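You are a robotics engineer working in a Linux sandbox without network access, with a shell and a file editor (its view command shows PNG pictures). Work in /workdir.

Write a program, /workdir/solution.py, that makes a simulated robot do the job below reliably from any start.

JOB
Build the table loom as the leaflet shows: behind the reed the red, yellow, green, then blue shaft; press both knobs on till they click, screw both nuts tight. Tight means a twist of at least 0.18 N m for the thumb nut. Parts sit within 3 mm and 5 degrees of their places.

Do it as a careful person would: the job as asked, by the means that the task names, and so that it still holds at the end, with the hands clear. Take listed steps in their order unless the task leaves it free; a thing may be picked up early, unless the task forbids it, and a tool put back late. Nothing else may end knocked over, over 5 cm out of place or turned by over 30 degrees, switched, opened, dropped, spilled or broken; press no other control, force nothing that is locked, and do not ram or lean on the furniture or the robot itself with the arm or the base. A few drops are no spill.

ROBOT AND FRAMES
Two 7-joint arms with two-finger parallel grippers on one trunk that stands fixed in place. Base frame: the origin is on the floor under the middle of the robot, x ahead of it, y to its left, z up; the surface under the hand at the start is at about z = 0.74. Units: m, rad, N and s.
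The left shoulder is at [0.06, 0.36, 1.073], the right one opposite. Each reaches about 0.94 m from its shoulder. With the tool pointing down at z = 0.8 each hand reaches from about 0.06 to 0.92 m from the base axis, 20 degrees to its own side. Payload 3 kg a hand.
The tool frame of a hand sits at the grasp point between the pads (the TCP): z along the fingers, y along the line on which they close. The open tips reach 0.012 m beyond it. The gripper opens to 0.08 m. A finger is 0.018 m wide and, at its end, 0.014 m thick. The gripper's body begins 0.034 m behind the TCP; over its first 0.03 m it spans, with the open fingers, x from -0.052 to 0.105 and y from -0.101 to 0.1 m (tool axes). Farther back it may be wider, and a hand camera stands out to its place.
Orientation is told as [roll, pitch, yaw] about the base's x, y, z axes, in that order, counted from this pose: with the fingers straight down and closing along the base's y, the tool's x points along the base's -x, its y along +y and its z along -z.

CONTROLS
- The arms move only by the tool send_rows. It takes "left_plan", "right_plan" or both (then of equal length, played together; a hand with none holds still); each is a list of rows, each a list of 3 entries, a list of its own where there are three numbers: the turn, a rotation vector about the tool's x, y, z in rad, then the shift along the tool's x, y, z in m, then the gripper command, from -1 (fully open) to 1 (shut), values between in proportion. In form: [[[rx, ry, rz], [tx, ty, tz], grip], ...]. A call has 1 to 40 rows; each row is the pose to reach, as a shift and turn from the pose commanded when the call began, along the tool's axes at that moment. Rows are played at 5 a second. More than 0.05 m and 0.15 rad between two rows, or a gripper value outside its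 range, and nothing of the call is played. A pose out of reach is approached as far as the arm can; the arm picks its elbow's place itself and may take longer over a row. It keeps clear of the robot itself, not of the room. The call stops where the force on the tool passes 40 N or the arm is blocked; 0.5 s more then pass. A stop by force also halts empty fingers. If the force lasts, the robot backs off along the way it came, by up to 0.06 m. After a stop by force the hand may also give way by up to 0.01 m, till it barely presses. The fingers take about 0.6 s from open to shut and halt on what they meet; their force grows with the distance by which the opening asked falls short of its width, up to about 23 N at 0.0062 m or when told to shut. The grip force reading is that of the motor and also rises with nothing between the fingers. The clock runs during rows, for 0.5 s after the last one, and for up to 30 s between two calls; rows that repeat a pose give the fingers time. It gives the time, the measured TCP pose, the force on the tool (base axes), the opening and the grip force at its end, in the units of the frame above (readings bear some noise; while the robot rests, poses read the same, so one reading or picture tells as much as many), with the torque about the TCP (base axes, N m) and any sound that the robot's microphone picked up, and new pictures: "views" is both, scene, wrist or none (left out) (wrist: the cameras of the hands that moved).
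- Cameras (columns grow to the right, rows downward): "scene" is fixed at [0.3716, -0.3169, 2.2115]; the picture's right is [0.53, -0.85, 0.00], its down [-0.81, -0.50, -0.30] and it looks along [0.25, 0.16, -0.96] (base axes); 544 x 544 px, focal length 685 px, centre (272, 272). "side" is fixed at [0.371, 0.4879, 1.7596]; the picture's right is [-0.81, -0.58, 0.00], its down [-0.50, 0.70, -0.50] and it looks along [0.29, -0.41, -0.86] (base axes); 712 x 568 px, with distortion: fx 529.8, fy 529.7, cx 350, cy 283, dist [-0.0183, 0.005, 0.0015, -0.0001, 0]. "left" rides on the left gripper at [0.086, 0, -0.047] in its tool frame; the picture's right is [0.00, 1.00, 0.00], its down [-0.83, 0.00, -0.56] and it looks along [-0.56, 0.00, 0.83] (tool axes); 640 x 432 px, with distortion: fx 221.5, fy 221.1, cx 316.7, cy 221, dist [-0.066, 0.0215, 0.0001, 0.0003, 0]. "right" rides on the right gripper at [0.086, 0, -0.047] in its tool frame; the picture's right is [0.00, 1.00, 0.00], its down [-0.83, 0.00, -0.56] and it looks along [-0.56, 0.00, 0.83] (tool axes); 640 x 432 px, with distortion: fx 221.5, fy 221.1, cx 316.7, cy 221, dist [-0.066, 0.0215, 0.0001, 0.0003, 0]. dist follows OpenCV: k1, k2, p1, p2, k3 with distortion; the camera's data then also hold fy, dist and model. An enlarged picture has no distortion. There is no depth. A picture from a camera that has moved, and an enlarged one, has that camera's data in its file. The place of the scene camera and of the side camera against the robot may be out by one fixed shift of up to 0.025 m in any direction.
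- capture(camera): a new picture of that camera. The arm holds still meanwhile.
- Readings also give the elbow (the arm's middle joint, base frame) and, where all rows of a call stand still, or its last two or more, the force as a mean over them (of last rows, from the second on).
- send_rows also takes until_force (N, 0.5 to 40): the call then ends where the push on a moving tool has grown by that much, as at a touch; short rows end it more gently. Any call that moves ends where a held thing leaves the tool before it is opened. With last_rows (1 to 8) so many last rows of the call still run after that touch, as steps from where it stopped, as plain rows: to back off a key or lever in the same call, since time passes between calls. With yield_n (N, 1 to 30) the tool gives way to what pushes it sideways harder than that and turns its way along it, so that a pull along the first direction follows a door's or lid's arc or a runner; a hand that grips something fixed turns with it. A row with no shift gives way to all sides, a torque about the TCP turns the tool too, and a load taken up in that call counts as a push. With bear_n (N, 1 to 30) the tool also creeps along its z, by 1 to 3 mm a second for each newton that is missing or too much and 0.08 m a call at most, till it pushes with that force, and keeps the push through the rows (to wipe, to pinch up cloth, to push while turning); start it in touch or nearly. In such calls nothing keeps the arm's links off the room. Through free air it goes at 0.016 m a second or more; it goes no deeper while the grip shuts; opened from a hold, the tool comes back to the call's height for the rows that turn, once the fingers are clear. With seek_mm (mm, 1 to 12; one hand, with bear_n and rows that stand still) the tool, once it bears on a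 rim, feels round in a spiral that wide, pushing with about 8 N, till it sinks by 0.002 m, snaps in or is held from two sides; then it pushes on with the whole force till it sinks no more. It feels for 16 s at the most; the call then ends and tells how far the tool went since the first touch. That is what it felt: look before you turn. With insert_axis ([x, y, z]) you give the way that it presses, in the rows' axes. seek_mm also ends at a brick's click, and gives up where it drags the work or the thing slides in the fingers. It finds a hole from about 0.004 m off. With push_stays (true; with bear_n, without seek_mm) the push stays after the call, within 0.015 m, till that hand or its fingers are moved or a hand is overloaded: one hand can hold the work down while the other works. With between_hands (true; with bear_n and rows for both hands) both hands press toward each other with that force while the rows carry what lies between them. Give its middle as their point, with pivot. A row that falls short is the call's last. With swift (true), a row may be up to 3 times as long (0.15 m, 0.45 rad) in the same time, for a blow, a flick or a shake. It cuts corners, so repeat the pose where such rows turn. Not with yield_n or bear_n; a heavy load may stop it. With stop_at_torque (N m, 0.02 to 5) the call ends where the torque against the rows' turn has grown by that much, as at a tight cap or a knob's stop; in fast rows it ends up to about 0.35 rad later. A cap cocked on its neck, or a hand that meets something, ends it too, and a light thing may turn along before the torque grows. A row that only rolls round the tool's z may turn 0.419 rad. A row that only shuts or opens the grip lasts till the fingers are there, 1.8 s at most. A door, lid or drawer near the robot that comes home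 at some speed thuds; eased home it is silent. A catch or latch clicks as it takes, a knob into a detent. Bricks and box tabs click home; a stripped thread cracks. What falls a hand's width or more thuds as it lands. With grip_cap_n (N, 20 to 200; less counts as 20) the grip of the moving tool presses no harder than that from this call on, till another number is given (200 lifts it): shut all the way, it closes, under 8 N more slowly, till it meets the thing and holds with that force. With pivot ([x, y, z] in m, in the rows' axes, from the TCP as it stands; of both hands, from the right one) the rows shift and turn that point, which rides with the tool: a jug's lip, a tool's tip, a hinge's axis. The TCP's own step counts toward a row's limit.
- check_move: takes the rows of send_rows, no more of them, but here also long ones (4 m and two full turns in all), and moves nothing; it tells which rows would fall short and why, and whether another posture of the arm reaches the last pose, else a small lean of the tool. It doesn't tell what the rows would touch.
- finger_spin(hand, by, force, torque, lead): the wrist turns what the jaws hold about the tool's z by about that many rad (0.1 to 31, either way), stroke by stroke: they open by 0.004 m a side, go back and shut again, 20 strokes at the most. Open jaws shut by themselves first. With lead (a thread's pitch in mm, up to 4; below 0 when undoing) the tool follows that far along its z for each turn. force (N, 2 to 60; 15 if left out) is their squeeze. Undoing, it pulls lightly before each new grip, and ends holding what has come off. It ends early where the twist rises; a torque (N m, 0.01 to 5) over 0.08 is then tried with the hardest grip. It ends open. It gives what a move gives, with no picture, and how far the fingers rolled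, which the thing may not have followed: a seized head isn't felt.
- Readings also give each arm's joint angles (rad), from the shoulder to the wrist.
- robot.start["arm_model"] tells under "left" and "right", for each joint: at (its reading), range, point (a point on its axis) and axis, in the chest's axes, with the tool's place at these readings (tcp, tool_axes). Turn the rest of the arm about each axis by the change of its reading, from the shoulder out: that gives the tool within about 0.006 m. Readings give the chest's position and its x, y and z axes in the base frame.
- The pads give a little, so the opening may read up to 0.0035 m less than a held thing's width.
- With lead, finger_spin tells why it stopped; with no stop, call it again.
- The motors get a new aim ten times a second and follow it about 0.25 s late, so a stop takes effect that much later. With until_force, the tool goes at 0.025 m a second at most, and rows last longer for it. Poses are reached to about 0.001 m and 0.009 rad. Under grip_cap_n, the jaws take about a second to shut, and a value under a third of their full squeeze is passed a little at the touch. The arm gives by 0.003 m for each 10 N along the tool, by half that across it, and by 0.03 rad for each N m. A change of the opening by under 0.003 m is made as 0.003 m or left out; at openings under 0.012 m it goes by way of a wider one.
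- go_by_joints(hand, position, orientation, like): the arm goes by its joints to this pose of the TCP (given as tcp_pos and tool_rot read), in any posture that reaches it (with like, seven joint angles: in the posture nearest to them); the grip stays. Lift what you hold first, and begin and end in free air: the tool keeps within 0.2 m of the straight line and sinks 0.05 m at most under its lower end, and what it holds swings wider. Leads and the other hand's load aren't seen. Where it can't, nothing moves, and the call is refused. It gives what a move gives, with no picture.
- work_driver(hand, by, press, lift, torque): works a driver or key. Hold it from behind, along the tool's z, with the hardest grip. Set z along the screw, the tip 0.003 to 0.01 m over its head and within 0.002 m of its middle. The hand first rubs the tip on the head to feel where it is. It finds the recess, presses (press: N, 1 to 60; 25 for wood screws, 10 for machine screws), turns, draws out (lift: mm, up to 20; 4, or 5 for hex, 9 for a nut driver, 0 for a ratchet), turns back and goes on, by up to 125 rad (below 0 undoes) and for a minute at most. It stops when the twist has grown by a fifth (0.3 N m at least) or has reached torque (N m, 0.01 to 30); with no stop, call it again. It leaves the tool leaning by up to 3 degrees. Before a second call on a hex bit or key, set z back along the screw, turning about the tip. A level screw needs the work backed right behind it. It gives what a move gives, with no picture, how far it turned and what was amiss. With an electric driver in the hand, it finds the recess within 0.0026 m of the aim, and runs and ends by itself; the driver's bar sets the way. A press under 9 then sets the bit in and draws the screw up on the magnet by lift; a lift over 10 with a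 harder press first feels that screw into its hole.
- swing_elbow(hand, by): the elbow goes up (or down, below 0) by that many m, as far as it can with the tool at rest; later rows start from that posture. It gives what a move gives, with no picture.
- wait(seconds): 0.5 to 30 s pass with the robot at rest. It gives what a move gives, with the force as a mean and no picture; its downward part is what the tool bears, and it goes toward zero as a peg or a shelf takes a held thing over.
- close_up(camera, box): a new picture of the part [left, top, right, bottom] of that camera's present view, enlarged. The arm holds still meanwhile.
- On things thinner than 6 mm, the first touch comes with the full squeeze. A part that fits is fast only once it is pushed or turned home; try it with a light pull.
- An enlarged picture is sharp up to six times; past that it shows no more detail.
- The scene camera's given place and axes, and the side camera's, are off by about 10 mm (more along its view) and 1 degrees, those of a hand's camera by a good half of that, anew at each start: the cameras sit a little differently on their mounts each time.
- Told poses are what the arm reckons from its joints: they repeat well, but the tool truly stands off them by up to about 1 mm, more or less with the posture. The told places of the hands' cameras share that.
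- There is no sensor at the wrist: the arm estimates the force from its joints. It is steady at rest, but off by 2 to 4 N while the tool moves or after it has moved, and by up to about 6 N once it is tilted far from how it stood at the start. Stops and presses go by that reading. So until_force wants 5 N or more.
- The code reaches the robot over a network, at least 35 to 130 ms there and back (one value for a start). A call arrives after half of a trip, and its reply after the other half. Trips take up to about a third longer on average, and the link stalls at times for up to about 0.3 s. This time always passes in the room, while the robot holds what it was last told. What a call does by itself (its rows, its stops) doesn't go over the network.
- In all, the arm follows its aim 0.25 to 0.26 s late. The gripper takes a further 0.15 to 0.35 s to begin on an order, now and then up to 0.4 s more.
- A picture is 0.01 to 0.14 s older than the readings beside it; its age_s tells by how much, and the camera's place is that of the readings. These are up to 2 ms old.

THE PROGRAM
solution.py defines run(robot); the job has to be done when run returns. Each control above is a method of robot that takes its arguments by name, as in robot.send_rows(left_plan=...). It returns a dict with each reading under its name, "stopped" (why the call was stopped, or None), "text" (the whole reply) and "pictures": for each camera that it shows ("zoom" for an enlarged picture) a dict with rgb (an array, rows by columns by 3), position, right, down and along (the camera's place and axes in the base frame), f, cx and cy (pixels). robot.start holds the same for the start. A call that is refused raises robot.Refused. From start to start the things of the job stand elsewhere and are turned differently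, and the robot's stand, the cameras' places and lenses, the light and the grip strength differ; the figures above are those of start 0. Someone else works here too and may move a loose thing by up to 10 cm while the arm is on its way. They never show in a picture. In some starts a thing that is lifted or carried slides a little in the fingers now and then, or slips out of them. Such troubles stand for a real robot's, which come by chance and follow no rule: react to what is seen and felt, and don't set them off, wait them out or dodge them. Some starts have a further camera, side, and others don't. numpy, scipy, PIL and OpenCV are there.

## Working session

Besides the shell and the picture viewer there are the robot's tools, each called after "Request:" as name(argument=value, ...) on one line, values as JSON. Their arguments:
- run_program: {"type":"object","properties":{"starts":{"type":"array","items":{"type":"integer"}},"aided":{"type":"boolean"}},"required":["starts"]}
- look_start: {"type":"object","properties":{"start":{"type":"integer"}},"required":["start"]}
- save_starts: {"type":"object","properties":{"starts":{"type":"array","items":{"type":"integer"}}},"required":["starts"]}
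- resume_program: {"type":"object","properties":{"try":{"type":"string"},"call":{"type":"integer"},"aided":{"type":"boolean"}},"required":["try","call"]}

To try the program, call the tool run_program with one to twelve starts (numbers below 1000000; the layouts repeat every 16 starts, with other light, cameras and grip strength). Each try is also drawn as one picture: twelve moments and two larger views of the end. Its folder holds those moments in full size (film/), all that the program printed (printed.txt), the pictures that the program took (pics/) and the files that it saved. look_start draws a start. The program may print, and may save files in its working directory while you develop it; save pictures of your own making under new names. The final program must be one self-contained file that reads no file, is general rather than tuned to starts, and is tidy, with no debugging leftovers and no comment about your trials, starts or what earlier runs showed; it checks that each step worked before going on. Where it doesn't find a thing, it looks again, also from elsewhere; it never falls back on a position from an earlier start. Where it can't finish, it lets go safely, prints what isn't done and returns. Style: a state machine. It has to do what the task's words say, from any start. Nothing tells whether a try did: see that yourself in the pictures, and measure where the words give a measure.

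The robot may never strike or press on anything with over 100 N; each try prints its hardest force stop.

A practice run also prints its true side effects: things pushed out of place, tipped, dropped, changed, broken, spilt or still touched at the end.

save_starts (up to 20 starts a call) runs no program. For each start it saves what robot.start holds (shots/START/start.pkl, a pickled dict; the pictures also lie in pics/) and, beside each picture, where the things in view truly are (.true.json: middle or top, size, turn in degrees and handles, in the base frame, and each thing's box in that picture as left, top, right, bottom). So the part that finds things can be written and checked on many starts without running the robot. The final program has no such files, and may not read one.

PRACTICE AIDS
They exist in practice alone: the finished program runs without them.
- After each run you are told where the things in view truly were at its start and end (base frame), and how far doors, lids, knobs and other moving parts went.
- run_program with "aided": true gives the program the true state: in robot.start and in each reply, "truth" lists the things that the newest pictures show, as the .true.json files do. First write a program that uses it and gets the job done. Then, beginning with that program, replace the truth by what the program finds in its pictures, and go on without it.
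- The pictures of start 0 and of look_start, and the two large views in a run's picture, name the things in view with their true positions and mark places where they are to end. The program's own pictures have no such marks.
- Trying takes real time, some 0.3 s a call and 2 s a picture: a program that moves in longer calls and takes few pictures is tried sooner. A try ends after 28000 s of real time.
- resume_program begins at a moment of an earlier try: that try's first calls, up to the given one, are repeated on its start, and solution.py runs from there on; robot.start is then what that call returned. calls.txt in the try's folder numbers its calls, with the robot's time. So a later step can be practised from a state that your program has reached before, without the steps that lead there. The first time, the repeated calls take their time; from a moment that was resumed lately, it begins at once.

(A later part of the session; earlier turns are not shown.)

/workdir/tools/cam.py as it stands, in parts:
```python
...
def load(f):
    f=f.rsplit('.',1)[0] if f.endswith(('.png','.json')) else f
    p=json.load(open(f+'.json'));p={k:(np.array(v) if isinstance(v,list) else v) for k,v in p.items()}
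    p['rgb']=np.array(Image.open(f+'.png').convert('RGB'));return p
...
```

```bash
cd /workdir && cat src/60_plan.py src/70_hands.py
```

```text
# ---------------------------------------------------------------- choosing hand and grip

class Grasp:
    """How a form of part may be held: across its width, at a height and an offset along it (mm), with a tilt."""

    def __init__(self, width, heights, offsets=(0,), tilts=(0,), leans=(0,), spins=2, rolls=(0,), places=(shift(),)):
        self.width = width * MM
        self.leans = np.array(leans) * DEG
        self.spins = [turn(z=2 * np.pi * k / spins) @ turn(x=roll * DEG) for k in range(spins) for roll in rolls]
        self.grips = []
        for (rank, height), offset, tilt in itertools.product(enumerate(heights), offsets, tilts):
            cost = 0.3 * rank + (offset / 30) ** 2 + (tilt / 25) ** 2
            for place, yaw in itertools.product(places, (0, np.pi)[:1 + (spins == 1)]):
                self.grips.append((cost, place @ tool_at((offset * MM, 0, height * MM), yaw, tilt * DEG)))


def both_ways(*values):
    return (0,) + tuple(sign * value for value in values for sign in (1, -1))


GRASPS = {
    "base": Grasp(36.6, (25.5, 28), both_ways(18, 32), both_ways(10, 20, 30), spins=1,
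                  places=pair(lambda s: upright(0.1167 * s, 0.014, 0, 90 * DEG))),
    "side": Grasp(16, (88, 94), both_ways(15), both_ways(10, 20, 30, 38)),
    "post": Grasp(22, (157, 164), both_ways(14, 28, 40), both_ways(10, 20, 30, 40, 48), both_ways(8), spins=1),
    "beam": Grasp(16, (16, 19), both_ways(20, 40), both_ways(10, 20, 30)),
    "top": Grasp(44, (14.5, 17), both_ways(20, 40), both_ways(10, 20, 30)),
    "cap": Grasp(22, (27, 28.5), both_ways(20, 40), both_ways(10, 20, 30)),
    "shaft": Grasp(6, (101, 104), (-12,), both_ways(10), both_ways(4, 8, 12, 16)),
    "reed": Grasp(8, (139,), both_ways(15, 30), both_ways(10), both_ways(6, 12, 16, 20, 24)),
    "roller": Grasp(31, (1, 4, 7), both_ways(15), both_ways(10, 20), spins=1, rolls=both_ways(10, 12, 14, 16)),
    "knob": Grasp(33, (17, 19), (0,), (0, 15, 30, 40, 45, 50), spins=24),
    "nut": Grasp(25, (14.5, 16.5), (0,), both_ways(15, 30), spins=12),
}
FINGER_ROOM = (0.009, 0.006, 0.0035)
BACK_OFF = 0.07
MOST_WINDING = 148 * DEG


def raised(pose, height):
    return shift(z=height) @ pose


def backed(tool, way):
    return tool @ shift(z=-way)


def strain(arm, room, tools, opening):
    """What it costs to have the hand at all of these poses; infinite where it cannot be there."""
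    slack = min(arm.slack(tool) for tool in tools)
    wound = abs(arm.winding(tools[0])[0])
    slant = np.arccos(min(1, -tools[0][2, 2]))
    if slack < 0 or wound > MOST_WINDING or slant > 56 * DEG:
        return np.inf
    cost = 2 * np.exp(-slack / 0.015) + (wound / MOST_WINDING) ** 6 + slant ** 2
    hand = hand_boxes(opening)
    for wanted, placed in ((0.002, [(hand, tool) for tool in tools]), (0.004, [(np.array(HAND_BODY), tools[0])]),
                           (0.01, [arm.limb(tools[0])])):
        gap = 5 * wanted
        for boxes, pose in placed:
            gap = room.gap(boxes, pose, gap)
            if gap < 0:
                return np.inf
        cost += 3 * np.exp(-gap / wanted)
    return cost


class Move:
    """One hand takes a part by a grip and brings it to a goal: a seat or a free spot."""

    def __init__(self, cost, arm, part, grip, taking, putting, place, seat=None):
        self.cost, self.arm, self.part, self.grip, self.seat = cost, arm, part, grip, seat
        self.spin, self.lean, self.opening = taking
        self.goal, self.place = putting, place

    def tool(self):
        return taking_tool(self.part.pose, self.grip, self.spin, self.lean)


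def taking_tool(pose, grip, spin, lean):
    """The tool's pose on a standing part; with a lean the fingers pinch it at a slant."""
    return pose @ spin @ shift(*grip[:3, 3]) @ turn(x=lean) @ shift(*-grip[:3, 3]) @ grip


def best_taking(arm, bench, part, pose, grip):
    """The cheapest way to take a part that stands at pose: its cost, and spin, lean and opening."""
    grasp, best = GRASPS[part.kind.form], (np.inf, None)
    others = bench.solids(part) + [bench.table]
    for spin in grasp.spins:
        room = None
        for lean in grasp.leans:
            tool = taking_tool(pose, grip, spin, lean)
            tools = [tool, backed(tool, 0.02), backed(tool, 0.045), raised(tool, 0.02)]
            if min(arm.slack(t) for t in tools) < 0 or (lean / 0.15) ** 2 > best[0]:
                continue
            room = room or Room(others + [(part.shape, pose @ spin)])
            for spare in FINGER_ROOM:
                opening = grasp.width + 2 * spare + 0.024 * abs(np.sin(lean))
                cost = strain(arm, room, tools, opening) + (lean / 0.15) ** 2
                if cost < best[0]:
                    best = cost, (spin, lean, opening)
    return best


def best_putting(arm, bench, part, goal, grip, seat=None):
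    """The cheapest way to put a held part at goal: its cost, and the goal as the part is to be turned."""
    grasp, best = GRASPS[part.kind.form], (np.inf, None)
    if seat and part.name == "nut" and grip[2, 2] > -0.999:
        return best
    if seat and part.name == "knob" and goal[1, 2] * arm.sign < 0:
        return best
    room, (drop, depth) = bench.room(part), (seat.drop, seat.depth) if seat else (0, 0.01)
    for spin in grasp.spins:
        tools = [goal @ spin @ shift(z=way) @ grip for way in (drop, (drop + depth) / 2, depth + 0.01)]
        cost = strain(arm, room, tools + [backed(tools[0], 0.03)], grasp.width + 2 * FINGER_ROOM[-1])
        if cost < best[0]:
            best = cost, goal @ spin
    return best


def ways_to_put(arms, bench, part, goal, seat=None):
    """All pairs of hand and grip with which a part can be put at goal."""
    options = []
    for arm, (cost, grip) in itertools.product(arms, GRASPS[part.kind.form].grips):
        extra, putting = best_putting(arm, bench, part, goal, grip, seat)
        if putting is not None:
            options.append((cost + extra, arm, grip, putting))
    return sorted(options, key=lambda option: option[0])


def best_move(bench, part, pose, options, seat=None):
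    """The cheapest of the options by which the part can also be taken from pose, or None."""
    best = None
    for cost, arm, grip, putting in options:
        if best and cost >= best.cost:
            break
        extra, taking = best_taking(arm, bench, part, pose, grip)
        if taking and (not best or cost + extra < best.cost):
            best = Move(cost + extra, arm, part, grip, taking, putting, inverse(bench.base.pose) @ putting, seat)
    return best


def vantages(arm, seat):
    """Where to hold the load, from the mouth of its seat, so that the camera sees past it."""
    part = arm.load
    if not seat.hosts or part.kind.round:
        return [(0, 0, 0.035)]
    eye = (inverse(arm.held) @ arm.lens)[:3, 3]
    along = np.sign(eye[0]) * max(0, min(part.shape.bounds[1, 0], 0.115) + 0.02 - abs(eye[0]))
    half, top = part.shape.bounds[1, 1:]
    aside = np.clip(half * (eye[2] + 0.035) / (eye[2] - top) + 0.015, 0.045, 0.075)
    return [(along, side * aside, 0.035) for side in (-1, 1)]


def backing_tool(arm, bench, roller):
    """Where shut fingers stand against the short end of a roller's axle."""
    end = upright(*apply(roller.pose, np.array([-0.123, 0, 0])), yaw_of(bench.base.pose))
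    tools = [end @ turn(x=lean) @ turn(y=-5 * DEG) @ tool_at((-0.009, 0, 0.003), yaw)
             for yaw in (0, np.pi) for lean in np.array(both_ways(10, 20, 30)) * DEG]
    room = bench.room()
    return min(tools, key=lambda tool: strain(arm, room, [shift(*-0.005 * end[:3, 0]) @ tool], SHUT))


def spots_to_park(bench, part, keep_clear=()):
    """Upright poses on the free table, with room around them, nearest to the part first."""
    grain, margin = 0.03, 0.022
    blocked = ~bench.free | bench.cells([[solid] for solid in bench.solids(part)], margin)
    blocked |= bench.cells(keep_clear, margin)
    blocked[:5], blocked[:, :10], blocked[:, -10:] = True, True, True
    front, right = bench.bounds[0] + (0.012 + part.shape.bounds[1, 1], 0.0)
    yaws = [0] if part.kind.round else np.arange(0, np.pi * (1 + part.kind.flips), np.pi / 4)
    poses = [upright(x, y, TABLE_Z, yaw) for x in np.arange(front, 0.9, grain)
             for y in np.arange(right, bench.bounds[1, 1], grain) for yaw in yaws]
    for pose in sorted(poses, key=lambda pose: apart(pose, part.pose)[0]):
        corners = apply(pose, part.shape.corners)[:, :2]
        if np.all((corners > bench.bounds[0]) & (corners < bench.bounds[1])):
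            if not (bench.cells([[(part.shape, pose)]]) & blocked).any():
                yield pose


def parking_move(arms, bench, part, onward=None, keep_clear=()):
    """A move to a free spot; with onward, to one from which one of these ways to a seat can follow."""
    best, found = None, 0
    for spot in spots_to_park(bench, part, keep_clear):
        second = best_move(bench, part, spot, onward) if onward else None
        if onward and not second:
            continue
        first = best_move(bench, part, part.pose, ways_to_put(arms, bench, part, spot))
        if first:
            first.cost += (second.cost if second else 0) + 4 * apart(spot, part.pose)[0]
            best, found = min(first, best or first, key=lambda move: move.cost), found + 1
            if found == 12:
                break
    return best


def setting_up(arms, bench):
    """The next move towards having the base where the hands reach all of the loom; None once it is there."""
    base, goal = bench.base, bench.workplace()
    distance, angle = apart(base.pose, goal)
    if any(part.seat for part in bench.parts) or (distance < 0.015 and angle < 3 * DEG):
        return None
    way = [[(base.shape, base.pose), (base.shape, goal)]]
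    swept = bench.cells(way, 0.008)
    for part in bench.parts:
        if part is not base and (bench.cells([[(part.shape, part.pose)]]) & swept).any():
            return parking_move(arms, bench, part, keep_clear=way)
    return best_move(bench, base, base.pose, ways_to_put(arms, bench, base, goal))


def next_move(arms, bench, seats):
    """A move for one of the seats: for the hardest one that a part can go to directly, else to a spot on the way."""
    direct, relays = [], []
    for seat in seats:
        parts = bench.loose(seat.kind)
        options = ways_to_put(arms, bench, parts[0], bench.base.pose @ seat.pose, seat)
        moves = list(filter(None, (best_move(bench, part, part.pose, options, seat) for part in parts)))
        direct += sorted(moves, key=lambda move: move.cost)[:1]
        relays += [(part, options) for part in parts if options]
    if direct:
        return max(direct, key=lambda move: move.cost)
    for part, options in relays:
        move = parking_move(arms, bench, part, options)
        if move:
            return move
    raise Setback(f"no hand can bring the {seats[0].name} to its place")


# ---------------------------------------------------------------- moving about and looking

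CARRY_ROOM = 0.03
SURE = 0.45


def patch(y, half, xs=(0.49, 1.05)):
    """The corners of a strip across the table."""
    return [(x, y + side * half, TABLE_Z) for x in xs for side in (-1, 1)]


class Hands:
    """Both arms at the bench: their ways through free air and what their cameras find."""

    def __init__(self, robot):
        self.robot = robot
        self.arms = [Arm(robot, name) for name in HANDS]
        self.arms[0].other, self.arms[1].other = self.arms[::-1]
        self.bench = None

    def route(self, arm, goal):
        """The lowest way up, across and down that keeps hand and load clear of the known things."""
        if not self.bench:
            return [goal]
        room, hand = self.bench.room(arm.load), hand_boxes(arm.width)

        def gap(tool):
            gaps = [room.gap(hand, tool), room.gap(*arm.limb(tool))]
            if arm.load:
                gaps.append(room.gap(arm.load.shape.filled, tool @ arm.held))
            return min(gaps)

        start, best = arm.pose, (-np.inf, None)
        ends = gap(start), gap(goal)
        for level in min(start[2, 3], goal[2, 3]) + np.arange(0, 0.42, 0.03):
            tops = [arm.drawn_in(raised(end, max(0, level - end[2, 3]))) for end in (start, goal)]
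            legs = ((start, tops[0], ends[0]), (*tops, CARRY_ROOM), (tops[1], goal, ends[1]))
            lack = min(gap(tool) - min(needed, CARRY_ROOM) for a, b, needed in legs
                       for tool in arm.between(a, b, step=0.02))
            if lack > best[0] + 0.001:
                best = lack, tops + [goal]
            if lack > -0.002:
                break
        return best[1]

    def travel(self, arm, goal):
        """Takes a hand to a pose in free air, after sending the other one out of the way."""
        idle = arm.other
        if apart(idle.pose, idle.home)[0] > 0.05:
            self.cross(idle, idle.home)
        self.cross(arm, goal)

    def cross(self, arm, goal):
        if apart(arm.pose, goal)[0] < 0.03 and apart(arm.pose, goal)[1] < 0.1:
            stopped = arm.go(goal, step=0.015)
        else:
            stopped = arm.go(*self.route(arm, goal), step=0.035 if arm.load else 0.045)
        distance, angle = apart(arm.pose, goal)
        if stopped or distance > 0.01 or angle > 0.08:
            raise Setback(f"the {arm.name} hand did not get to its place: {stopped or 'out of reach'}")

    def squeeze(self, arm, way):
        """Moves one hand by a short way and the other by as much against it. Returns the force between them."""
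        goals = {arm: shift(*way) @ arm.aim, arm.other: shift(*-way) @ arm.other.aim}
        plans = [hand.plan([goal] * 2) for hand, goal in goals.items()]
        reply = self.robot.send_rows(**plans[0], **plans[1])
        for hand, goal in goals.items():
            hand.read(reply)
            hand.aim = hand.pose if reply["stopped"] else goal
        return (arm.other.force - arm.force) @ unit(way) / 2

    def look_from_above(self, y, half=0.2):
        """A view straight down on a strip of the table, by the nearer hand."""
        arm = self.arms[int(y < 0)]
        self.travel(arm, arm.drawn_in(tool_at((0.72, y, 1.16), np.pi, 28 * DEG)))
        return arm.look(patch(y, half))

    def look_from_front(self, y, half=0.22):
        arm = self.arms[int(y < 0)]
        self.travel(arm, arm.drawn_in(tool_at((0.6, y, 1.13))))
        return arm.look(patch(y, half))

    def find_table(self, aside):
        """Looks over the table with both cameras. Returns its bounds and about where the base lies."""
        views = []
        for arm in self.arms:
            y = 0.25 * arm.sign + aside
            self.cross(arm, tool_at((0.6, y, 1.13)))
            wide = arm.look(patch(y, 0.7))
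            arm.white = wide.white = table_white(wide)
            views += [wide, arm.look(patch(y, 0.22))]
        bounds = table_bounds(views)
        return bounds, rough_place(views, KINDS["base"], bounds)

    def calibrate(self, arm, base):
        """Learns how a camera sits on its hand by looking at the base from four sides. Returns the base's pose."""
        shape, s, views = SHAPES["base"], arm.sign, []
        corners = apply(base @ shift(z=0.02), shape.corners * 1.08)
        for x, y, z, yaw, tilt in ((-0.14, -0.03, 1.0, 60, 0), (-0.1, 0, 1.0, 0, 0), (-0.1, 0.04, 1.0, -90, 0),
                                   (-0.09, 0.02, 1.02, -175, 22)):
            self.travel(arm, arm.drawn_in(tool_at((base[0, 3] + x, base[1, 3] + y * s, z), yaw * s * DEG, tilt * DEG)))
            views.append(arm.look(corners))
        for guess in (base, rough_place(views, KINDS["base"], base[:2, 3] + [[-0.12], [0.12]])):
            if guess is not None:
                fits = [calibrate(views, shape, guess @ turn(z=flip)) for flip in (0, np.pi)]
                mount, pose, merit = max(fits, key=lambda fit: fit[2])
                if merit > 0.72:
                    arm.mount = mount
                    return pose
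        raise Setback(f"the {arm.name} camera does not make out the base")

    def sweep(self, bounds, aside=0.0):
        """Views of the whole table from above and from the front."""
        right, left = bounds[:, 1] + (0.26, -0.16)
        ys = np.linspace(left, right, 5) + aside
        views = []
        for strip in (ys[ys >= 0], ys[ys < 0][::-1]):
            views += [self.look_from_above(y) for y in strip[::-1]]
            views += [self.look_from_front(y) for y in strip[::2]]
        return views

    def spot(self, views, name, bounds=None):
        """Enters in the bench those parts of a kind that it lacks and that the views show."""
        bench, kind = self.bench, KINDS[name]
        if len(bench.named(name)) < kind.count:
            for merit, pose in candidates(views, kind, bench.bounds if bounds is None else bounds, bench.solids()):
                fixed = [solid for solid in bench.solids() if solid[0] is not STANDS.get(kind.form)]
                clear = Room(fixed).gap(kind.shape.filled, pose) > -0.006
                if merit > SURE and clear and len(bench.named(name)) < kind.count:
                    bench.add(name, pose)
        return len(bench.named(name)) == kind.count

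    def study(self, arm, shape, pose):
        """Views of a solid: the whole of it and, where it is long, each end enlarged."""
        views = [arm.look(apply(pose, shape.corners + 0.012 * np.sign(shape.corners - shape.bounds.mean(0))))]
        if shape.bounds[1, 0] > 0.05:
            for end in shape.bounds[:, 0]:
                near = np.c_[np.clip(shape.corners[:, 0], end - 0.06, end + 0.06), shape.corners[:, 1:]]
                views.append(arm.look(apply(pose, near)))
        return views

    def feel(self, arm, views):
        """Measures how the load sits between the fingers. Returns how well it is seen."""
        part, best = arm.load, (None, -1)
        others, views = self.bench.solids(part), [copy.copy(view) for view in views]
        for view in views:
            view.load = []
        for play in (0.0005, 0.003, 0.009):
            spread = np.array([play, 0.0003, play, 0.002, 10 * play, 0.003 * (not part.kind.round)])
            fit = settle(views, part.shape, arm.pose @ arm.held, spread, others, inverse(arm.held)[:3, 3])
            best = fit if fit[1] > best[1] + 0.08 else best
            if best[1] > 0.85:
                break
        note("held", best[1], inverse(arm.pose @ arm.held) @ best[0] if best[1] else None)
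        if best[1] > SURE:
            arm.held = inverse(arm.pose) @ best[0]
        part.pose = arm.pose @ arm.held
        return best[1]

    def gauge(self, views, seat):
        """Measures where the base and the hosts of a seat stand. Returns how well the worst of them is seen."""
        bench, base = self.bench, self.bench.base
        level = upright(*base.pose[:2, 3], TABLE_Z, yaw_of(base.pose))
        spread = np.array([0.004, 0.004, 0.001, 0.003, 0.003, 0.02])
        loads = [arm.load for arm in self.arms]
        pose, merit = settle(views, base.shape, level, spread, bench.solids(base, *loads))
        note("base", merit, inverse(base.pose) @ pose)
        if merit > SURE:
            bench.move_base(pose)
        merits = []
        for host in bench.hosts(seat):
            spread = np.array([0.0025, 0.001, 0.0005, 0.012, 0.004, 0.006] if host.kind.form == "roller" else [0.001, 0.001, 0.0005, 0.012, 0.004, 0.006])
            pose, seen = settle(views, host.shape, base.pose @ host.place, spread, bench.solids(host, *loads))
            note("host", seen, inverse(base.pose @ host.place) @ pose)
            host.pose = pose if seen > SURE else host.pose
            merits.append(seen)
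        return min(merits or [merit])
```

```bash
cd /workdir && cat src/90_machine.py dev/wrap.py tools/build.py; cat runs/029_start1/printed.txt | cut -c1-220 | head -90
```

```text
# ---------------------------------------------------------------- the state machine

NUDGES = np.array([(0, 0), (0, 0), (0, 0.8), (0, -0.8), (0.8, 0), (-0.8, 0)]) * MM


class Builder(Hands):
    """Each state is a method that does one step, checks it and returns the name of the next state."""

    STATES = ("survey", "choose", "sight", "take", "draw", "carry", "park", "aim", "insert", "release", "brace", "start", "press", "screw")

    def __init__(self, robot):
        super().__init__(robot)
        self.steps = leaflet()
        self.move = None
        self.surveys = 0

    def survey(self):
        aside, self.surveys = (0, 0.12, -0.12)[self.surveys % 3], self.surveys + 1
        bounds, base = self.find_table(aside)
        if base is None:
            raise Setback("the base is not in sight")
        for arm in self.arms[::-1]:
            base = self.calibrate(arm, base)
        views = self.sweep(bounds)
        bounds[0, 0] = table_bounds(views)[0, 0]
        self.bench = bench = Bench(bounds, base)
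        for name in KINDS:
            self.spot(views, name)
        bench.free = bare(views, bounds, TABLE_Z) | bench.cells([[solid] for solid in bench.solids()], 0.025)
        return "choose"

    def choose(self):
        bench = self.bench
        seats = next(filter(None, ([seat for seat in step if not seat.part] for step in self.steps)), None)
        if not seats:
            return "inspect"
        self.move = setting_up(self.arms, bench) or next_move(self.arms, bench, seats)
        return "sight"

    def sight(self):
        move, bench = self.move, self.bench
        arm, part = move.arm, move.part
        arm.opening = move.opening
        self.travel(arm, arm.drawn_in(backed(move.tool(), BACK_OFF)))
        views = self.study(arm, part.shape, part.pose)
        pose, merit = locate(views, part.kind, part.pose, bench.solids(part))
        note("sight", merit, inverse(part.pose) @ pose, views, [(part.shape, pose)])
        if merit < SURE:
            raise Setback(f"the {part.name} is not where it was")
        part.pose = pose
        return "take"

    def take(self):
        move = self.move
        arm, part, tool = move.arm, move.part, move.tool()
        near = backed(tool, 0.028)
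        arm.go(near, step=0.02)
        if arm.close_in(tool):
            raise Setback(f"the fingers met something on their way to the {part.name}")
        arm.jaws(SHUT)
        note("take", arm.width * 1e3, inverse(tool) @ arm.pose)
        if abs(arm.width - GRASPS[part.kind.form].width) > 0.0025:
            raise Setback(f"the {part.name} is not between the fingers")
        arm.load, arm.held = part, inverse(move.grip)
        return "draw" if part is self.bench.base else "carry"

    def draw(self):
        arm, base = self.move.arm, self.bench.base
        arm.held = inverse(arm.pose) @ base.pose
        stopped = arm.go(self.move.goal @ inverse(arm.held), step=0.008, until_force=25)
        note("draw", arm.width * 1e3, stopped, arm.force)
        base.pose = arm.pose @ arm.held
        self.let_go(arm, self.move.opening)
        views = self.study(arm, base.shape, base.pose)
        pose, merit = locate(views, base.kind, base.pose, self.bench.solids(base), 0.012)
        note("base", merit, inverse(self.move.goal) @ pose, views, [(base.shape, pose)])
        base.pose = pose
        return "choose"

    def let_go(self, arm, opening):
        arm.jaws(opening)
        arm.load = None
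        arm.go(arm.drawn_in(backed(arm.pose, BACK_OFF)), step=0.015)

    def carry(self):
        move = self.move
        arm, part = move.arm, move.part
        arm.go(raised(arm.pose, 0.025), step=0.008)
        way = (move.seat.depth if move.seat else 0) + 0.012
        self.travel(arm, move.goal @ shift(z=way) @ move.grip)
        note("carry", arm.width * 1e3)
        self.attempts = 0
        return "park" if not move.seat else "brace" if part.name == "knob" else "aim"

    def brace(self):
        move, bench = self.move, self.bench
        helper, (roller,) = move.arm.other, bench.hosts(move.seat)
        helper.opening = SHUT
        outward = -bench.base.pose[:3, 0]
        self.cross(helper, raised(shift(*0.012 * outward) @ backing_tool(helper, bench, roller), 0.08))
        views = [helper.look(apply(bench.base.pose, 2 * bench.base.shape.corners)), helper.look(apply(roller.pose, roller.shape.corners))]
        self.gauge(views, move.seat)
        note("brace", views, [(p.shape, p.pose) for p in bench.parts if p.seat or p is bench.base])
        tool = backing_tool(helper, bench, roller)
        helper.go(shift(*0.008 * outward) @ tool, step=0.02)
        helper.close_in(tool, 6)
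        note("braced", inverse(tool) @ helper.pose, helper.force)
        return "start"

    def start(self):
        move, bench = self.move, self.bench
        arm, part, seat = move.arm, move.part, move.seat
        goal = bench.actual(seat, move.place)
        eye = (inverse(arm.held) @ arm.lens)[:2, 3]
        aside = -unit(eye) * max(np.linalg.norm(eye), 0.025)
        arm.go(goal @ shift(*aside, seat.depth + 0.01) @ inverse(arm.held), step=0.012)
        views = [arm.look(apply(goal, around((0, 0, 0.01), 0.016))), arm.look(apply(arm.pose @ arm.held, 1.3 * part.shape.corners))]
        self.feel(arm, views[1:])
        move.goal, merit = settle(views[:1], STUB, goal, np.array([0.004, 0.004, 0.001, 0, 0, 0]), [(part.shape, part.pose)])
        note("stub", merit, inverse(goal) @ move.goal, views, [(STUB, move.goal), (part.shape, part.pose)])
        return "press"

    def press(self):
        move = self.move
        arm, part, seat = move.arm, move.part, move.seat
        helper = arm.other
        arm.go(move.goal @ shift(z=seat.depth + 0.003) @ inverse(arm.held), step=0.008)
        arm.centre(arm.held[:3, 3], move.goal)
        note("over", inverse(move.goal) @ arm.pose @ arm.held, arm.force)
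        inward = -move.goal[:3, 2]
        arm.close_in(shift(*inward * (seat.depth + 0.001)) @ arm.aim, 6)
        note("on", inverse(move.goal) @ arm.pose @ arm.held, arm.force)
        for _ in range(12):
            force = self.squeeze(arm, 0.0015 * inward)
            note("push", inverse(move.goal) @ arm.pose @ arm.held, arm.force, helper.force, force, (arm.point - helper.point) @ inward * 1e3, len(arm.told))
            if "snap" in arm.told or force > 33:
                break
        arm.jaws(0.042)
        helper.go(shift(*inward * 0.012) @ helper.pose, step=0.01)
        self.cross(helper, helper.home)
        return "release"

    def aim(self):
        move, bench = self.move, self.bench
        arm, part, seat = move.arm, move.part, move.seat
        mouth, views = move.goal @ shift(z=seat.depth), []
        ends = part.shape.bounds[:, 0].clip(-0.11, 0.11) * (not part.kind.round)
        for spot in vantages(arm, seat):
            arm.go(arm.drawn_in(mouth @ shift(*spot) @ inverse(arm.held)), step=0.025)
            views.append(arm.look(apply(bench.base.pose @ shift(z=0.05), 2 * bench.base.shape.corners)))
            self.feel(arm, views[-1:])
            views += [arm.look(apply(mouth, around((x, 0, 0), 0.035))) for x in np.unique(ends)]
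        self.gauge(views, seat)
        note("aim", views, bench.solids()[:1] + [(p.shape, p.pose) for p in bench.parts if p.seat])
        move.goal = bench.actual(seat, move.place)
        note("goal", inverse(bench.base.pose @ move.place) @ move.goal)
        arm.go(move.goal @ shift(z=seat.depth + 0.02) @ inverse(arm.held), step=0.025)
        return "screw" if part.name == "nut" else "insert"

    def sink(self, depth):
        """Lowers the load along the seat's axis to depth above its place. Returns the heights of its two ends."""
        move = self.move
        arm, part = move.arm, move.part
        height = (inverse(move.goal) @ arm.pose @ arm.held)[2, 3]
        stopped = arm.close_in(shift(*move.goal[:3, 2] * (depth - height)) @ arm.aim, 7)
        views = [arm.look(apply(arm.pose @ arm.held, part.shape.corners))]
        self.feel(arm, views)
        ends = apply(inverse(move.goal) @ part.pose, part.shape.bounds * (1, 0, 0))[:, 2]
        note("sink", bool(stopped), inverse(move.goal) @ part.pose, ends * 1e3, arm.force)
        return ends

    def insert(self):
        move = self.move
        arm, part, seat = move.arm, move.part, move.seat
        goal = move.goal @ shift(*NUDGES[self.attempts % len(NUDGES)])
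        self.attempts += 1
        arm.go(goal @ shift(z=seat.depth + 0.003) @ inverse(arm.held), step=0.008)
        arm.centre(arm.held[:3, 3], goal)
        note("over", inverse(move.goal) @ arm.pose @ arm.held)
        for depth in sorted({max(seat.depth - 0.006, seat.drop), seat.drop}, reverse=True):
            if self.sink(depth - 0.0005).max() > depth + 0.003:
                if self.attempts > 8:
                    raise Setback(f"the {seat.name} does not go in")
                arm.go(shift(*move.goal[:3, 2] * (seat.depth + 0.004)) @ shift(*-move.goal[:3, 2] * (inverse(move.goal) @ part.pose)[2, 3]) @ arm.pose, step=0.005)
                return "aim"
        return "release"

    def release(self):
        move, bench = self.move, self.bench
        arm, part, seat = move.arm, move.part, move.seat
        self.let_go(arm, GRASPS[part.kind.form].width + 2 * FINGER_ROOM[-1])
        part.pose, part.seat, part.place, seat.part = move.goal, seat, move.place, part
        views = self.study(arm, part.shape, part.pose)
        part.pose, merit = settle(views, part.shape, part.pose, np.array([0.002, 0.001, 0.002, 0.012, 0.02, 0.006]), bench.solids(part))
        note("seated", merit, inverse(move.goal) @ part.pose, views, [(part.shape, part.pose)])
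        return "choose"

    def park(self):
        move = self.move
        arm, part = move.arm, move.part
        arm.close_in(move.goal @ move.grip)
        part.pose = move.goal
        self.let_go(arm, move.opening)
        return "choose"

    def run(self, state="survey"):
        while state != "done":
            state = getattr(self, state)()


def run(robot):
    Builder(robot).run()
import pickle,base64,io,sys,time,traceback,types
from PIL import Image
np.set_printoptions(precision=1,suppress=True,linewidth=200)
class Proxy:
    def __init__(s,robot): s.r=robot;s.calls=0;s.start=robot.start;s.Refused=robot.Refused;s.t=0;s.last=None
    def __getattr__(s,n):
        f=getattr(s.r,n)
        def g(**k):
            s.calls+=1;r=f(**k);s.t=r.get('t',s.t);s.last=r
            if n!='check_move':
                odd=[l for l in r['text'].split(chr(10)) if l and not l.startswith(('t:','left','right','chest','zoom','stopped'))]
                if odd and n!='close_up': print('   TEXT',n,odd)
            return r
        return g
class Pk(pickle.Pickler):
    def persistent_id(s,o):
        if isinstance(o,Proxy): return 'robot'
        if isinstance(o,type) and o.__name__ in globals() and globals()[o.__name__] is o and o.__module__==Builder.__module__: return 'c:'+o.__name__
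        if isinstance(o,Kind): return 'k:'+[n for n in KINDS if KINDS[n] is o][0]
        if isinstance(o,Shape):
            for d in ('SHAPES','STANDS'):
                for n,v in globals()[d].items():
                    if v is o: return 's:%s:%s'%(d,n)
class Un(pickle.Unpickler):
    def persistent_load(s,p):
        if p=='robot': return s.robot
        p=p.split(':')
        return globals()[p[1]] if p[0]=='c' else KINDS[p[1]] if p[0]=='k' else globals()[p[1]][p[2]]
def dumps(o):
    import zlib;b=io.BytesIO();Pk(b).dump(o);return zlib.compress(b.getvalue())
def loads(b,robot):
    import zlib;u=Un(io.BytesIO(zlib.decompress(b)));u.robot=robot;return u.load()
def six(p): return untwist(p)*1e3
def overlay(views,solids,name):
    tiles=[]
    for v in views:
        img=np.ascontiguousarray(v.rgb.astype(np.uint8))
        for k,(shape,pose) in enumerate(solids):
            if v.load and v.load[0][0] is shape and apart(v.load[0][1],pose)[0]<.005: v=copy.copy(v);v.load=[]
            S=Sight(v,shape,pose,0.002,solids[:k]+solids[k+1:]);L=inverse(v.pose)@pose
            if not S.count: continue
            S.choose(L,0.0003)
            for p,o in zip(v.pixel(apply(L,S.points)),S.agreement(L)): cv2.circle(img,tuple(int(round(a*16)) for a in p),10,(0,255,0) if o else (255,0,0),-1,shift=4)
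        tiles.append(cv2.resize(img,(640,432)) if img.shape[:2]!=(432,640) else img)
    while len(tiles)>3 and len(tiles)%3: tiles.append(tiles[0]*0)
    Image.fromarray(np.vstack([np.hstack(tiles[k:k+3]) for k in range(0,len(tiles),3)])).save('ov_%s.jpg'%name,quality=90)
def note(tag,*a):
    a=list(a);out=[]
    if len(a)>=2 and isinstance(a[-2],list) and a[-2] and isinstance(a[-2][0],View):
        overlay(a[-2],a[-1],'%03d_%s'%(P.calls,tag));a=a[:-2]
    for x in a:
        if isinstance(x,np.ndarray) and x.shape==(4,4): x=six(x)
        out.append('%.2f'%x if isinstance(x,float) else str(x))
    print('  ',tag,*out)
class Stop(BaseException): pass
def run(robot):
    global P
    P=Proxy(robot);n=0;state='survey'
    if CONF['blob']:
        b,state,n,P.calls=loads(base64.b64decode(CONF['blob']),P);state=CONF['state'] or state
        fresh={s.name:s for step in leaflet() for s in step}
        for step in b.steps:
            for s in step:
                for k,v in fresh[s.name].__dict__.items():
                    if k!='part' and (k in('pose','depth','drop') or not hasattr(s,k)): setattr(s,k,v)
    else: b=Builder(P)
    seen={};count=[n];stop=(CONF['stop'] or '').split(':')
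    def hook(name):
        f=getattr(Builder,name)
        def g(self):
            seen[name]=seen.get(name,0)+1;count[0]+=1
            open('ck_%03d_%s_call%d.pkl'%(count[0],name,P.calls),'wb').write(dumps((self,name,count[0]-1,P.calls)))
            if name==stop[0] and seen[name]>=int((stop+['1'])[1]): print('STOP at',count[0],name,'call',P.calls);raise Stop
            m=self.move
            print('[%d] %s c%d t%.0f'%(count[0],name,P.calls,P.t),(m.seat.name if m.seat else 'park '+m.part.name)+' '+m.arm.name[0] if m and name=='sight' else '')
            return f(self)
        setattr(Builder,name,g)
    for name in set(getattr(Builder,'STATES',('survey','clear')))|{state}:
        if not hasattr(Builder,name): setattr(Builder,name,lambda s:'done')
        hook(name)
    try: b.run(state)
    except Stop: pass
"""build.py [final] | [dev] [resume=RUNDIR:N] [stop=STATE[:count]] [x=dev/file.py] [state=NAME] [pics]"""
import sys,glob,base64,pickle,os
os.chdir('/workdir')
src=''.join(open(f).read() for f in sorted(glob.glob('src/*.py')))
args=dict((a.split('=',1)+[''])[:2] for a in sys.argv[1:])
if 'final' in args:
    import re;src=re.sub(r'(?m)^ *note\(.*\n','',src)
    open('solution.py','w').write(src.rstrip()+'\n');sys.exit()
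conf=dict(stop=args.get('stop'),state=args.get('state'),pics='pics' in args,blob=None)
if 'resume' in args:
    d,n=args['resume'].split(':');d=glob.glob(f'runs/{d}*')[0]
    f=glob.glob(f'{d}/ck_{int(n):03d}_*.pkl')[0];conf['blob']=base64.b64encode(open(f,'rb').read()).decode()
    print('resume',os.path.basename(d),os.path.basename(f))
src+='\n\nCONF=%r\n'%conf+open('dev/wrap.py').read()
if 'x' in args: src+='\n'+open(args['x']).read()
open('solution.py','w').write(src)
[80] choose c338 t0 
[81] sight c338 t0 left post r
   sight 0.87 [ 1.1  0.8 -0.9  1.4 -3.2  0.2]
[82] take c344 t514 
   take 22.00 [ 0.1 -0.4 -0.2 -2.5 -3.2  6.7]
[83] carry c347 t519 
   carry 22.00
[84] aim c351 t530 
   held 0.90 [-0.9  0.1 -0.1  0.4  6.2 -0.6]
   base 0.81 [-0.8  1.6  0.7 -0.8  1.4  0.7]
   aim
   goal [0. 0. 0. 0. 0. 0.]
[85] insert c356 t533 
   over [-0.5  0.1 18.4 -3.7  0.4  7.3]
   held 0.91 [-0.  -0.4 -0.  -0.4  1.7 -0.2]
   sink True [-0.3 -0.8 14.2 -4.1  2.1  7.1] [14.3 14.1] [-0.3 -0.2 -1.9]
[86] aim c360 t537 
   held 0.82 [-0.2  0.3 -0.3  0.7  1.8 -0.5]
   base 0.84 [ 0.  -0.2 -0.3 -0.   0.3  0.3]
   aim
   goal [0. 0. 0. 0. 0. 0.]
[87] insert c365 t540 
   over [-0.1  0.2 18.6 -5.1  2.9  5.9]
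   held 0.93 [ 0.2 -0.3  0.1 -0.2 -0.4 -0.3]
   sink True [ 0.1  0.  14.5 -5.4  2.5  5.6] [14.6 14.3] [-0.2  0.3 -2. ]
[88] aim c370 t545 
   held 0.91 [-0.   0.5  0.5  0.8  1.   0.1]
   base 0.81 [ 0.4 -0.1  0.1  0.3 -0.1  0.4]
   aim
   goal [0. 0. 0. 0. 0. 0.]
[89] insert c375 t548 
   over [ 0.3  1.  19.1  0.3 -0.8  4.2]
   held 0.93 [-0.1 -0.2 -0.2  0.2  1.3 -0.6]
   sink True [ 0.4  0.7 14.5  0.5  0.5  5.5] [14.6 14.5] [-0.5 -0.2 -2.5]
[90] aim c379 t552 
   held 0.87 [ 0.1 -0.   0.1 -0.3 -0.3  0.5]
   base 0.82 [ 0.  -0.  -0.3  0.4  0.1  0.6]
   aim
   goal [ 0.  0.  0. -0.  0.  0.]
[91] insert c384 t555 
   over [ 0.2 -0.7 18.2  0.3  1.8 -4.6]
   held 0.91 [-0.  -0.3 -0.  -0.7  1.3  0.2]
   sink True [ 0.2 -0.4 14.5  1.6  3.1 -2. ] [14.7 14.3] [ 0.2 -0.4 -1.4]
[92] aim c391 t562 
   held 0.87 [-0.2  0.2 -0.1  0.4  0.4 -0.2]
   base 0.81 [-0.7  0.3  0.7 -0.1 -0.7  0.9]
   aim
   goal [0. 0. 0. 0. 0. 0.]
[93] insert c396 t564 
   over [ 0.6  0.4 19.8 -0.6 -3.4  3.5]
   held 0.92 [-0.   0.1  0.2 -0.1  0.8  0.1]
   sink True [ 0.1  0.4 14.3 -0.7 -2.6  4.6] [14.1 14.4] [ 0.  -0.5 -2.1]
[94] aim c402 t570 
   held 0.84 [ 0.2 -0.  -0.1 -0.3 -0.7  0.1]
   base 0.87 [ 0.7 -0.5 -0.6  0.1  0.4 -1.7]
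   aim
   goal [0. 0. 0. 0. 0. 0.]
[95] insert c407 t573 
   over [-1.3  0.4 19.4 -0.6  3.6  3.4]
   held 0.92 [-0.3  0.3  0.1  0.4  1.9 -0. ]
   sink True [-1.4  0.4 14.4 -0.2  3.5  3.4] [14.5 14.2] [ 0.4 -0.6 -2. ]
[96] aim c414 t580 
   held 0.85 [ 0.  -0.1 -0.1 -0.2 -0.3  0.4]
   base 0.72 [-0.6  0.5  0.5 -0.2 -0.3  0.9]
   aim
   goal [0. 0. 0. 0. 0. 0.]
[97] insert c419 t583 
   over [ 0.2  0.  18.7 -0.7 -0.5  3. ]
   held 0.89 [-0.2  0.  -0.2  0.1  1.1 -0.1]
   sink True [-0.3 -0.4 13.9 -0.6  0.5  2.9] [14.  13.9] [ 0.3 -1.1 -1.4]
[98] aim c423 t587 
   held 0.85 [ 0.1 -0.2  0.1 -0.1  0.3 -0. ]
   base 0.84 [ 0.5 -0.5 -0.5  0.1  0.5 -0.8]
   aim
   goal [ 0.  0.  0. -0.  0.  0.]
[99] insert c428 t590 
   over [ 0.1  0.  19.1 -0.3 -5.2 -5.3]
   held 0.90 [-0.  -0.2  0.1 -0.1  0.4 -0.2]
   sink True [-0.4 -0.3 14.5  1.6  0.2 -5.1] [14.5 14.5] [-1.5 -0.8 -0.6]
[100] aim c433 t595 
   held 0.88 [-0.1 -0.1  0.2 -0.3  1.   0.4]
   base 0.81 [-0.2  0.1  0.2 -0.2 -0.3 -1.2]
   aim
   goal [0. 0. 0. 0. 0. 0.]
[101] insert c438 t598 
   over [-0.1  0.6 19.2 -1.  -2.6  5.1]
   held 0.91 [-0.3 -0.1 -0.  -0.3  3.   0.1]
   sink True [ 0.6  0.9 14.6  0.7 -1.6  5.5] [14.5 14.6] [-1.  -1.7 -1.6]
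Traceback (most recent call last):
```

```bash
cd /workdir && ls runs/029_start1 runs/029_start1/pics | head -80; ls -la runs/029_start1/pics | wc -l
```

```text
runs/029_start1:
calls.txt
ck_080_choose_call338.pkl
ck_081_sight_call338.pkl
ck_082_take_call344.pkl
ck_083_carry_call347.pkl
ck_084_aim_call351.pkl
ck_085_insert_call356.pkl
ck_086_aim_call360.pkl
ck_087_insert_call365.pkl
ck_088_aim_call370.pkl
ck_089_insert_call375.pkl
ck_090_aim_call379.pkl
ck_091_insert_call384.pkl
ck_092_aim_call391.pkl
ck_093_insert_call396.pkl
ck_094_aim_call402.pkl
ck_095_insert_call407.pkl
ck_096_aim_call414.pkl
ck_097_insert_call419.pkl
ck_098_aim_call423.pkl
ck_099_insert_call428.pkl
ck_100_aim_call433.pkl
ck_101_insert_call438.pkl
film
film.png
ov_344_sight.jpg
ov_355_aim.jpg
ov_364_aim.jpg
ov_374_aim.jpg
ov_383_aim.jpg
ov_395_aim.jpg
ov_406_aim.jpg
ov_418_aim.jpg
ov_427_aim.jpg
ov_437_aim.jpg
pics
printed.txt
solution.py

runs/029_start1/pics:
382_zoom.json
382_zoom.png
387_zoom.json
387_zoom.png
388_zoom.json
388_zoom.png
389_zoom.json
389_zoom.png
398_zoom.json
398_zoom.png
399_zoom.json
399_zoom.png
400_zoom.json
400_zoom.png
404_zoom.json
404_zoom.png
407_zoom.json
407_zoom.png
408_zoom.json
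408_zoom.png
409_zoom.json
409_zoom.png
415_zoom.json
415_zoom.png
418_zoom.json
418_zoom.png
419_zoom.json
419_zoom.png
420_zoom.json
420_zoom.png
424_zoom.json
424_zoom.png
427_zoom.json
427_zoom.png
428_zoom.json
428_zoom.png
429_zoom.json
429_zoom.png
436_zoom.json
83
```

View /workdir/runs/029_start1/ov_364_aim.jpg

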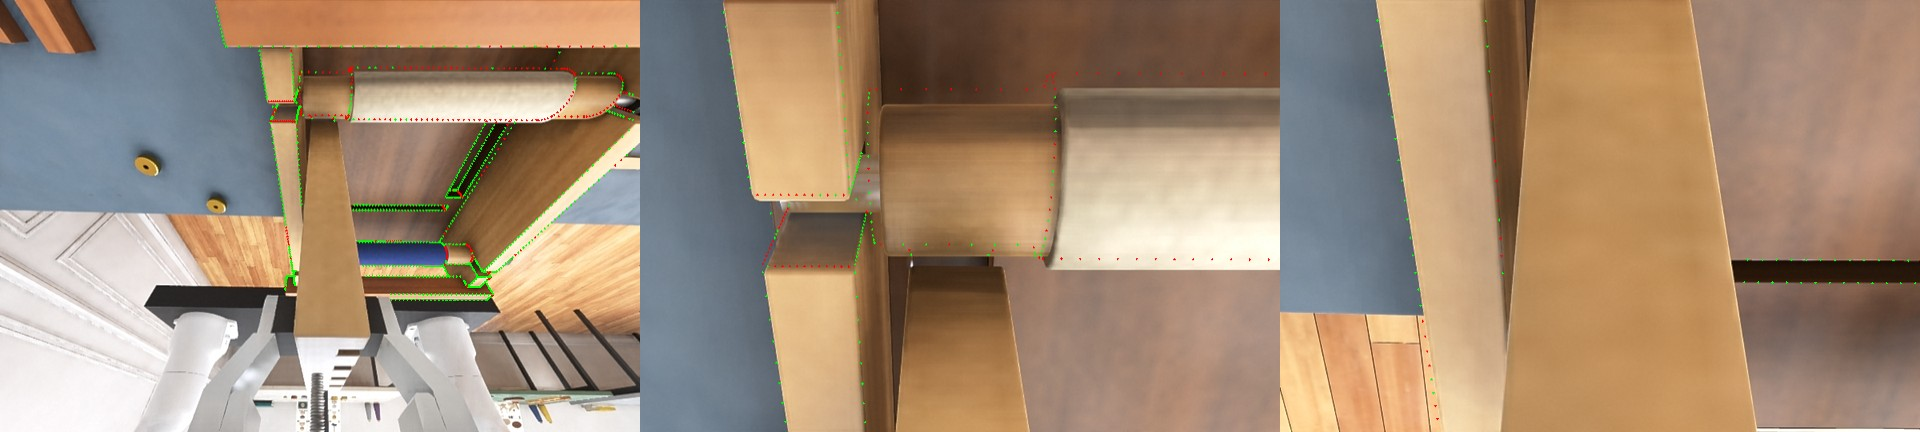

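```bash
cd /workdir && python3 -c "
import json
d=json.load(open('shots/1/pics/000_scene.true.json'))
for t in (d if isinstance(d,list) else d.get('things',d)): print(t)
" | cut -c1-330; tail -30 runs/029_start1/printed.txt | cut -c1-200; tail -5 runs/029_start1/calls.txt | cut -c1-300
```

```text
{'name': 'loom base', 'centre': [0.784, -0.063, 0.753], 'size': [0.27, 0.324, 0.026], 'yaw': -92.0, 'tilt': 0, 'foot_top_z': [0.74, 0.766], 'box': [263, 228, 356, 329]}
{'name': 'loom side', 'centre': [0.788, 0.372, 0.79], 'size': [0.016, 0.3, 0.1], 'yaw': -92.0, 'tilt': 0, 'foot_top_z': [0.74, 0.84], 'box': [150, 225, 173, 322]}
{'name': 'breast beam', 'centre': [0.839, 0.122, 0.753], 'size': [0.268, 0.016, 0.026], 'yaw': -175.0, 'tilt': 0, 'foot_top_z': [0.74, 0.766], 'box': [239, 224, 254, 305]}
{'name': 'castle post', 'centre': [0.906, -0.457, 0.837], 'size': [0.022, 0.106, 0.194], 'yaw': -95.0, 'tilt': 0, 'foot_top_z': [0.74, 0.934], 'box': [418, 195, 450, 252]}
{'name': 'loom side', 'centre': [0.737, 0.483, 0.79], 'size': [0.016, 0.3, 0.1], 'yaw': -85.0, 'tilt': 0, 'foot_top_z': [0.74, 0.84], 'box': [114, 242, 132, 349]}
{'name': 'breast beam', 'centre': [0.759, 0.174, 0.753], 'size': [0.268, 0.016, 0.026], 'yaw': 4.0, 'tilt': 0, 'foot_top_z': [0.74, 0.766], 'box': [224, 246, 235, 309]}
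{'name': 'castle post', 'centre': [0.867, -0.557, 0.837], 'size': [0.022, 0.106, 0.194], 'yaw': -68.0, 'tilt': 0, 'foot_top_z': [0.74, 0.934], 'box': [444, 205, 496, 261]}
{'name': 'cloth roller', 'centre': [0.588, -0.373, 0.761], 'size': [0.031, 0.031, 0.264], 'yaw': 0.0, 'tilt': 90, 'foot_top_z': [0.743, 0.779], 'box': [373, 326, 433, 339]}
{'name': 'warp roller', 'centre': [0.662, -0.373, 0.761], 'size': [0.031, 0.031, 0.264], 'yaw': 180.0, 'tilt': 90, 'foot_top_z': [0.743, 0.779], 'box': [370, 303, 412, 315]}
{'name': 'red heddle shaft', 'centre': [0.84, -0.34, 0.797], 'size': [0.166, 0.006, 0.105], 'yaw': -90.0, 'tilt': 0, 'foot_top_z': [0.745, 0.85], 'box': [366, 240, 429, 257]}
{'name': 'yellow heddle shaft', 'centre': [0.756, -0.34, 0.797], 'size': [0.166, 0.006, 0.105], 'yaw': -90.0, 'tilt': 0, 'foot_top_z': [0.745, 0.85], 'box': [369, 266, 436, 282]}
{'name': 'green heddle shaft', 'centre': [0.882, -0.34, 0.797], 'size': [0.166, 0.006, 0.105], 'yaw': -90.0, 'tilt': 0, 'foot_top_z': [0.745, 0.85], 'box': [364, 227, 427, 245]}
{'name': 'blue heddle shaft', 'centre': [0.798, -0.34, 0.797], 'size': [0.166, 0.006, 0.105], 'yaw': -90.0, 'tilt': 0, 'foot_top_z': [0.745, 0.85], 'box': [368, 252, 433, 269]}
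{'name': 'loom reed', 'centre': [0.924, -0.34, 0.812], 'size': [0.17, 0.008, 0.135], 'yaw': -90.0, 'tilt': 0, 'foot_top_z': [0.745, 0.88], 'box': [362, 209, 428, 234]}
{'name': 'reed cap', 'centre': [0.813, 0.244, 0.752], 'size': [0.19, 0.022, 0.024], 'yaw': -2.0, 'tilt': 0, 'foot_top_z': [0.74, 0.764], 'box': [203, 243, 213, 274]}
{'name': 'castle top', 'centre': [0.83, 0.307, 0.748], 'size': [0.212, 0.044, 0.016], 'yaw': -4.0, 'tilt': 0, 'foot_top_z': [0.74, 0.756], 'box': [180, 238, 198, 271]}
   aim
   goal [ 0.  0.  0. -0.  0.  0.]
[99] insert c428 t590 
   over [ 0.1  0.  19.1 -0.3 -5.2 -5.3]
   held 0.90 [-0.  -0.2  0.1 -0.1  0.4 -0.2]
   sink True [-0.4 -0.3 14.5  1.6  0.2 -5.1] [14.5 14.5] [-1.5 -0.8 -0.6]
[100] aim c433 t595 
   held 0.88 [-0.1 -0.1  0.2 -0.3  1.   0.4]
   base 0.81 [-0.2  0.1  0.2 -0.2 -0.3 -1.2]
   aim
   goal [0. 0. 0. 0. 0. 0.]
[101] insert c438 t598 
   over [-0.1  0.6 19.2 -1.  -2.6  5.1]
   held 0.91 [-0.3 -0.1 -0.  -0.3  3.   0.1]
   sink True [ 0.6  0.9 14.6  0.7 -1.6  5.5] [14.5 14.6] [-1.  -1.7 -1.6]
Traceback (most recent call last):
  File "solution.py", line 1737, in run
    try: b.run(state)
         ~~~~~^^^^^^^
  File "solution.py", line 1649, in run
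    state = getattr(self, state)()
  File "solution.py", line 1732, in g
    return f(self)
  File "solution.py", line 1624, in insert
    raise Setback(f"the {seat.name} does not go in")
<run_path>.Setback: the left post does not go in
437 596.5 s close_up
438 597.7 s send_rows
439 599.1 s send_rows
440 600.3 s send_rows
441 600.4 s close_up
```

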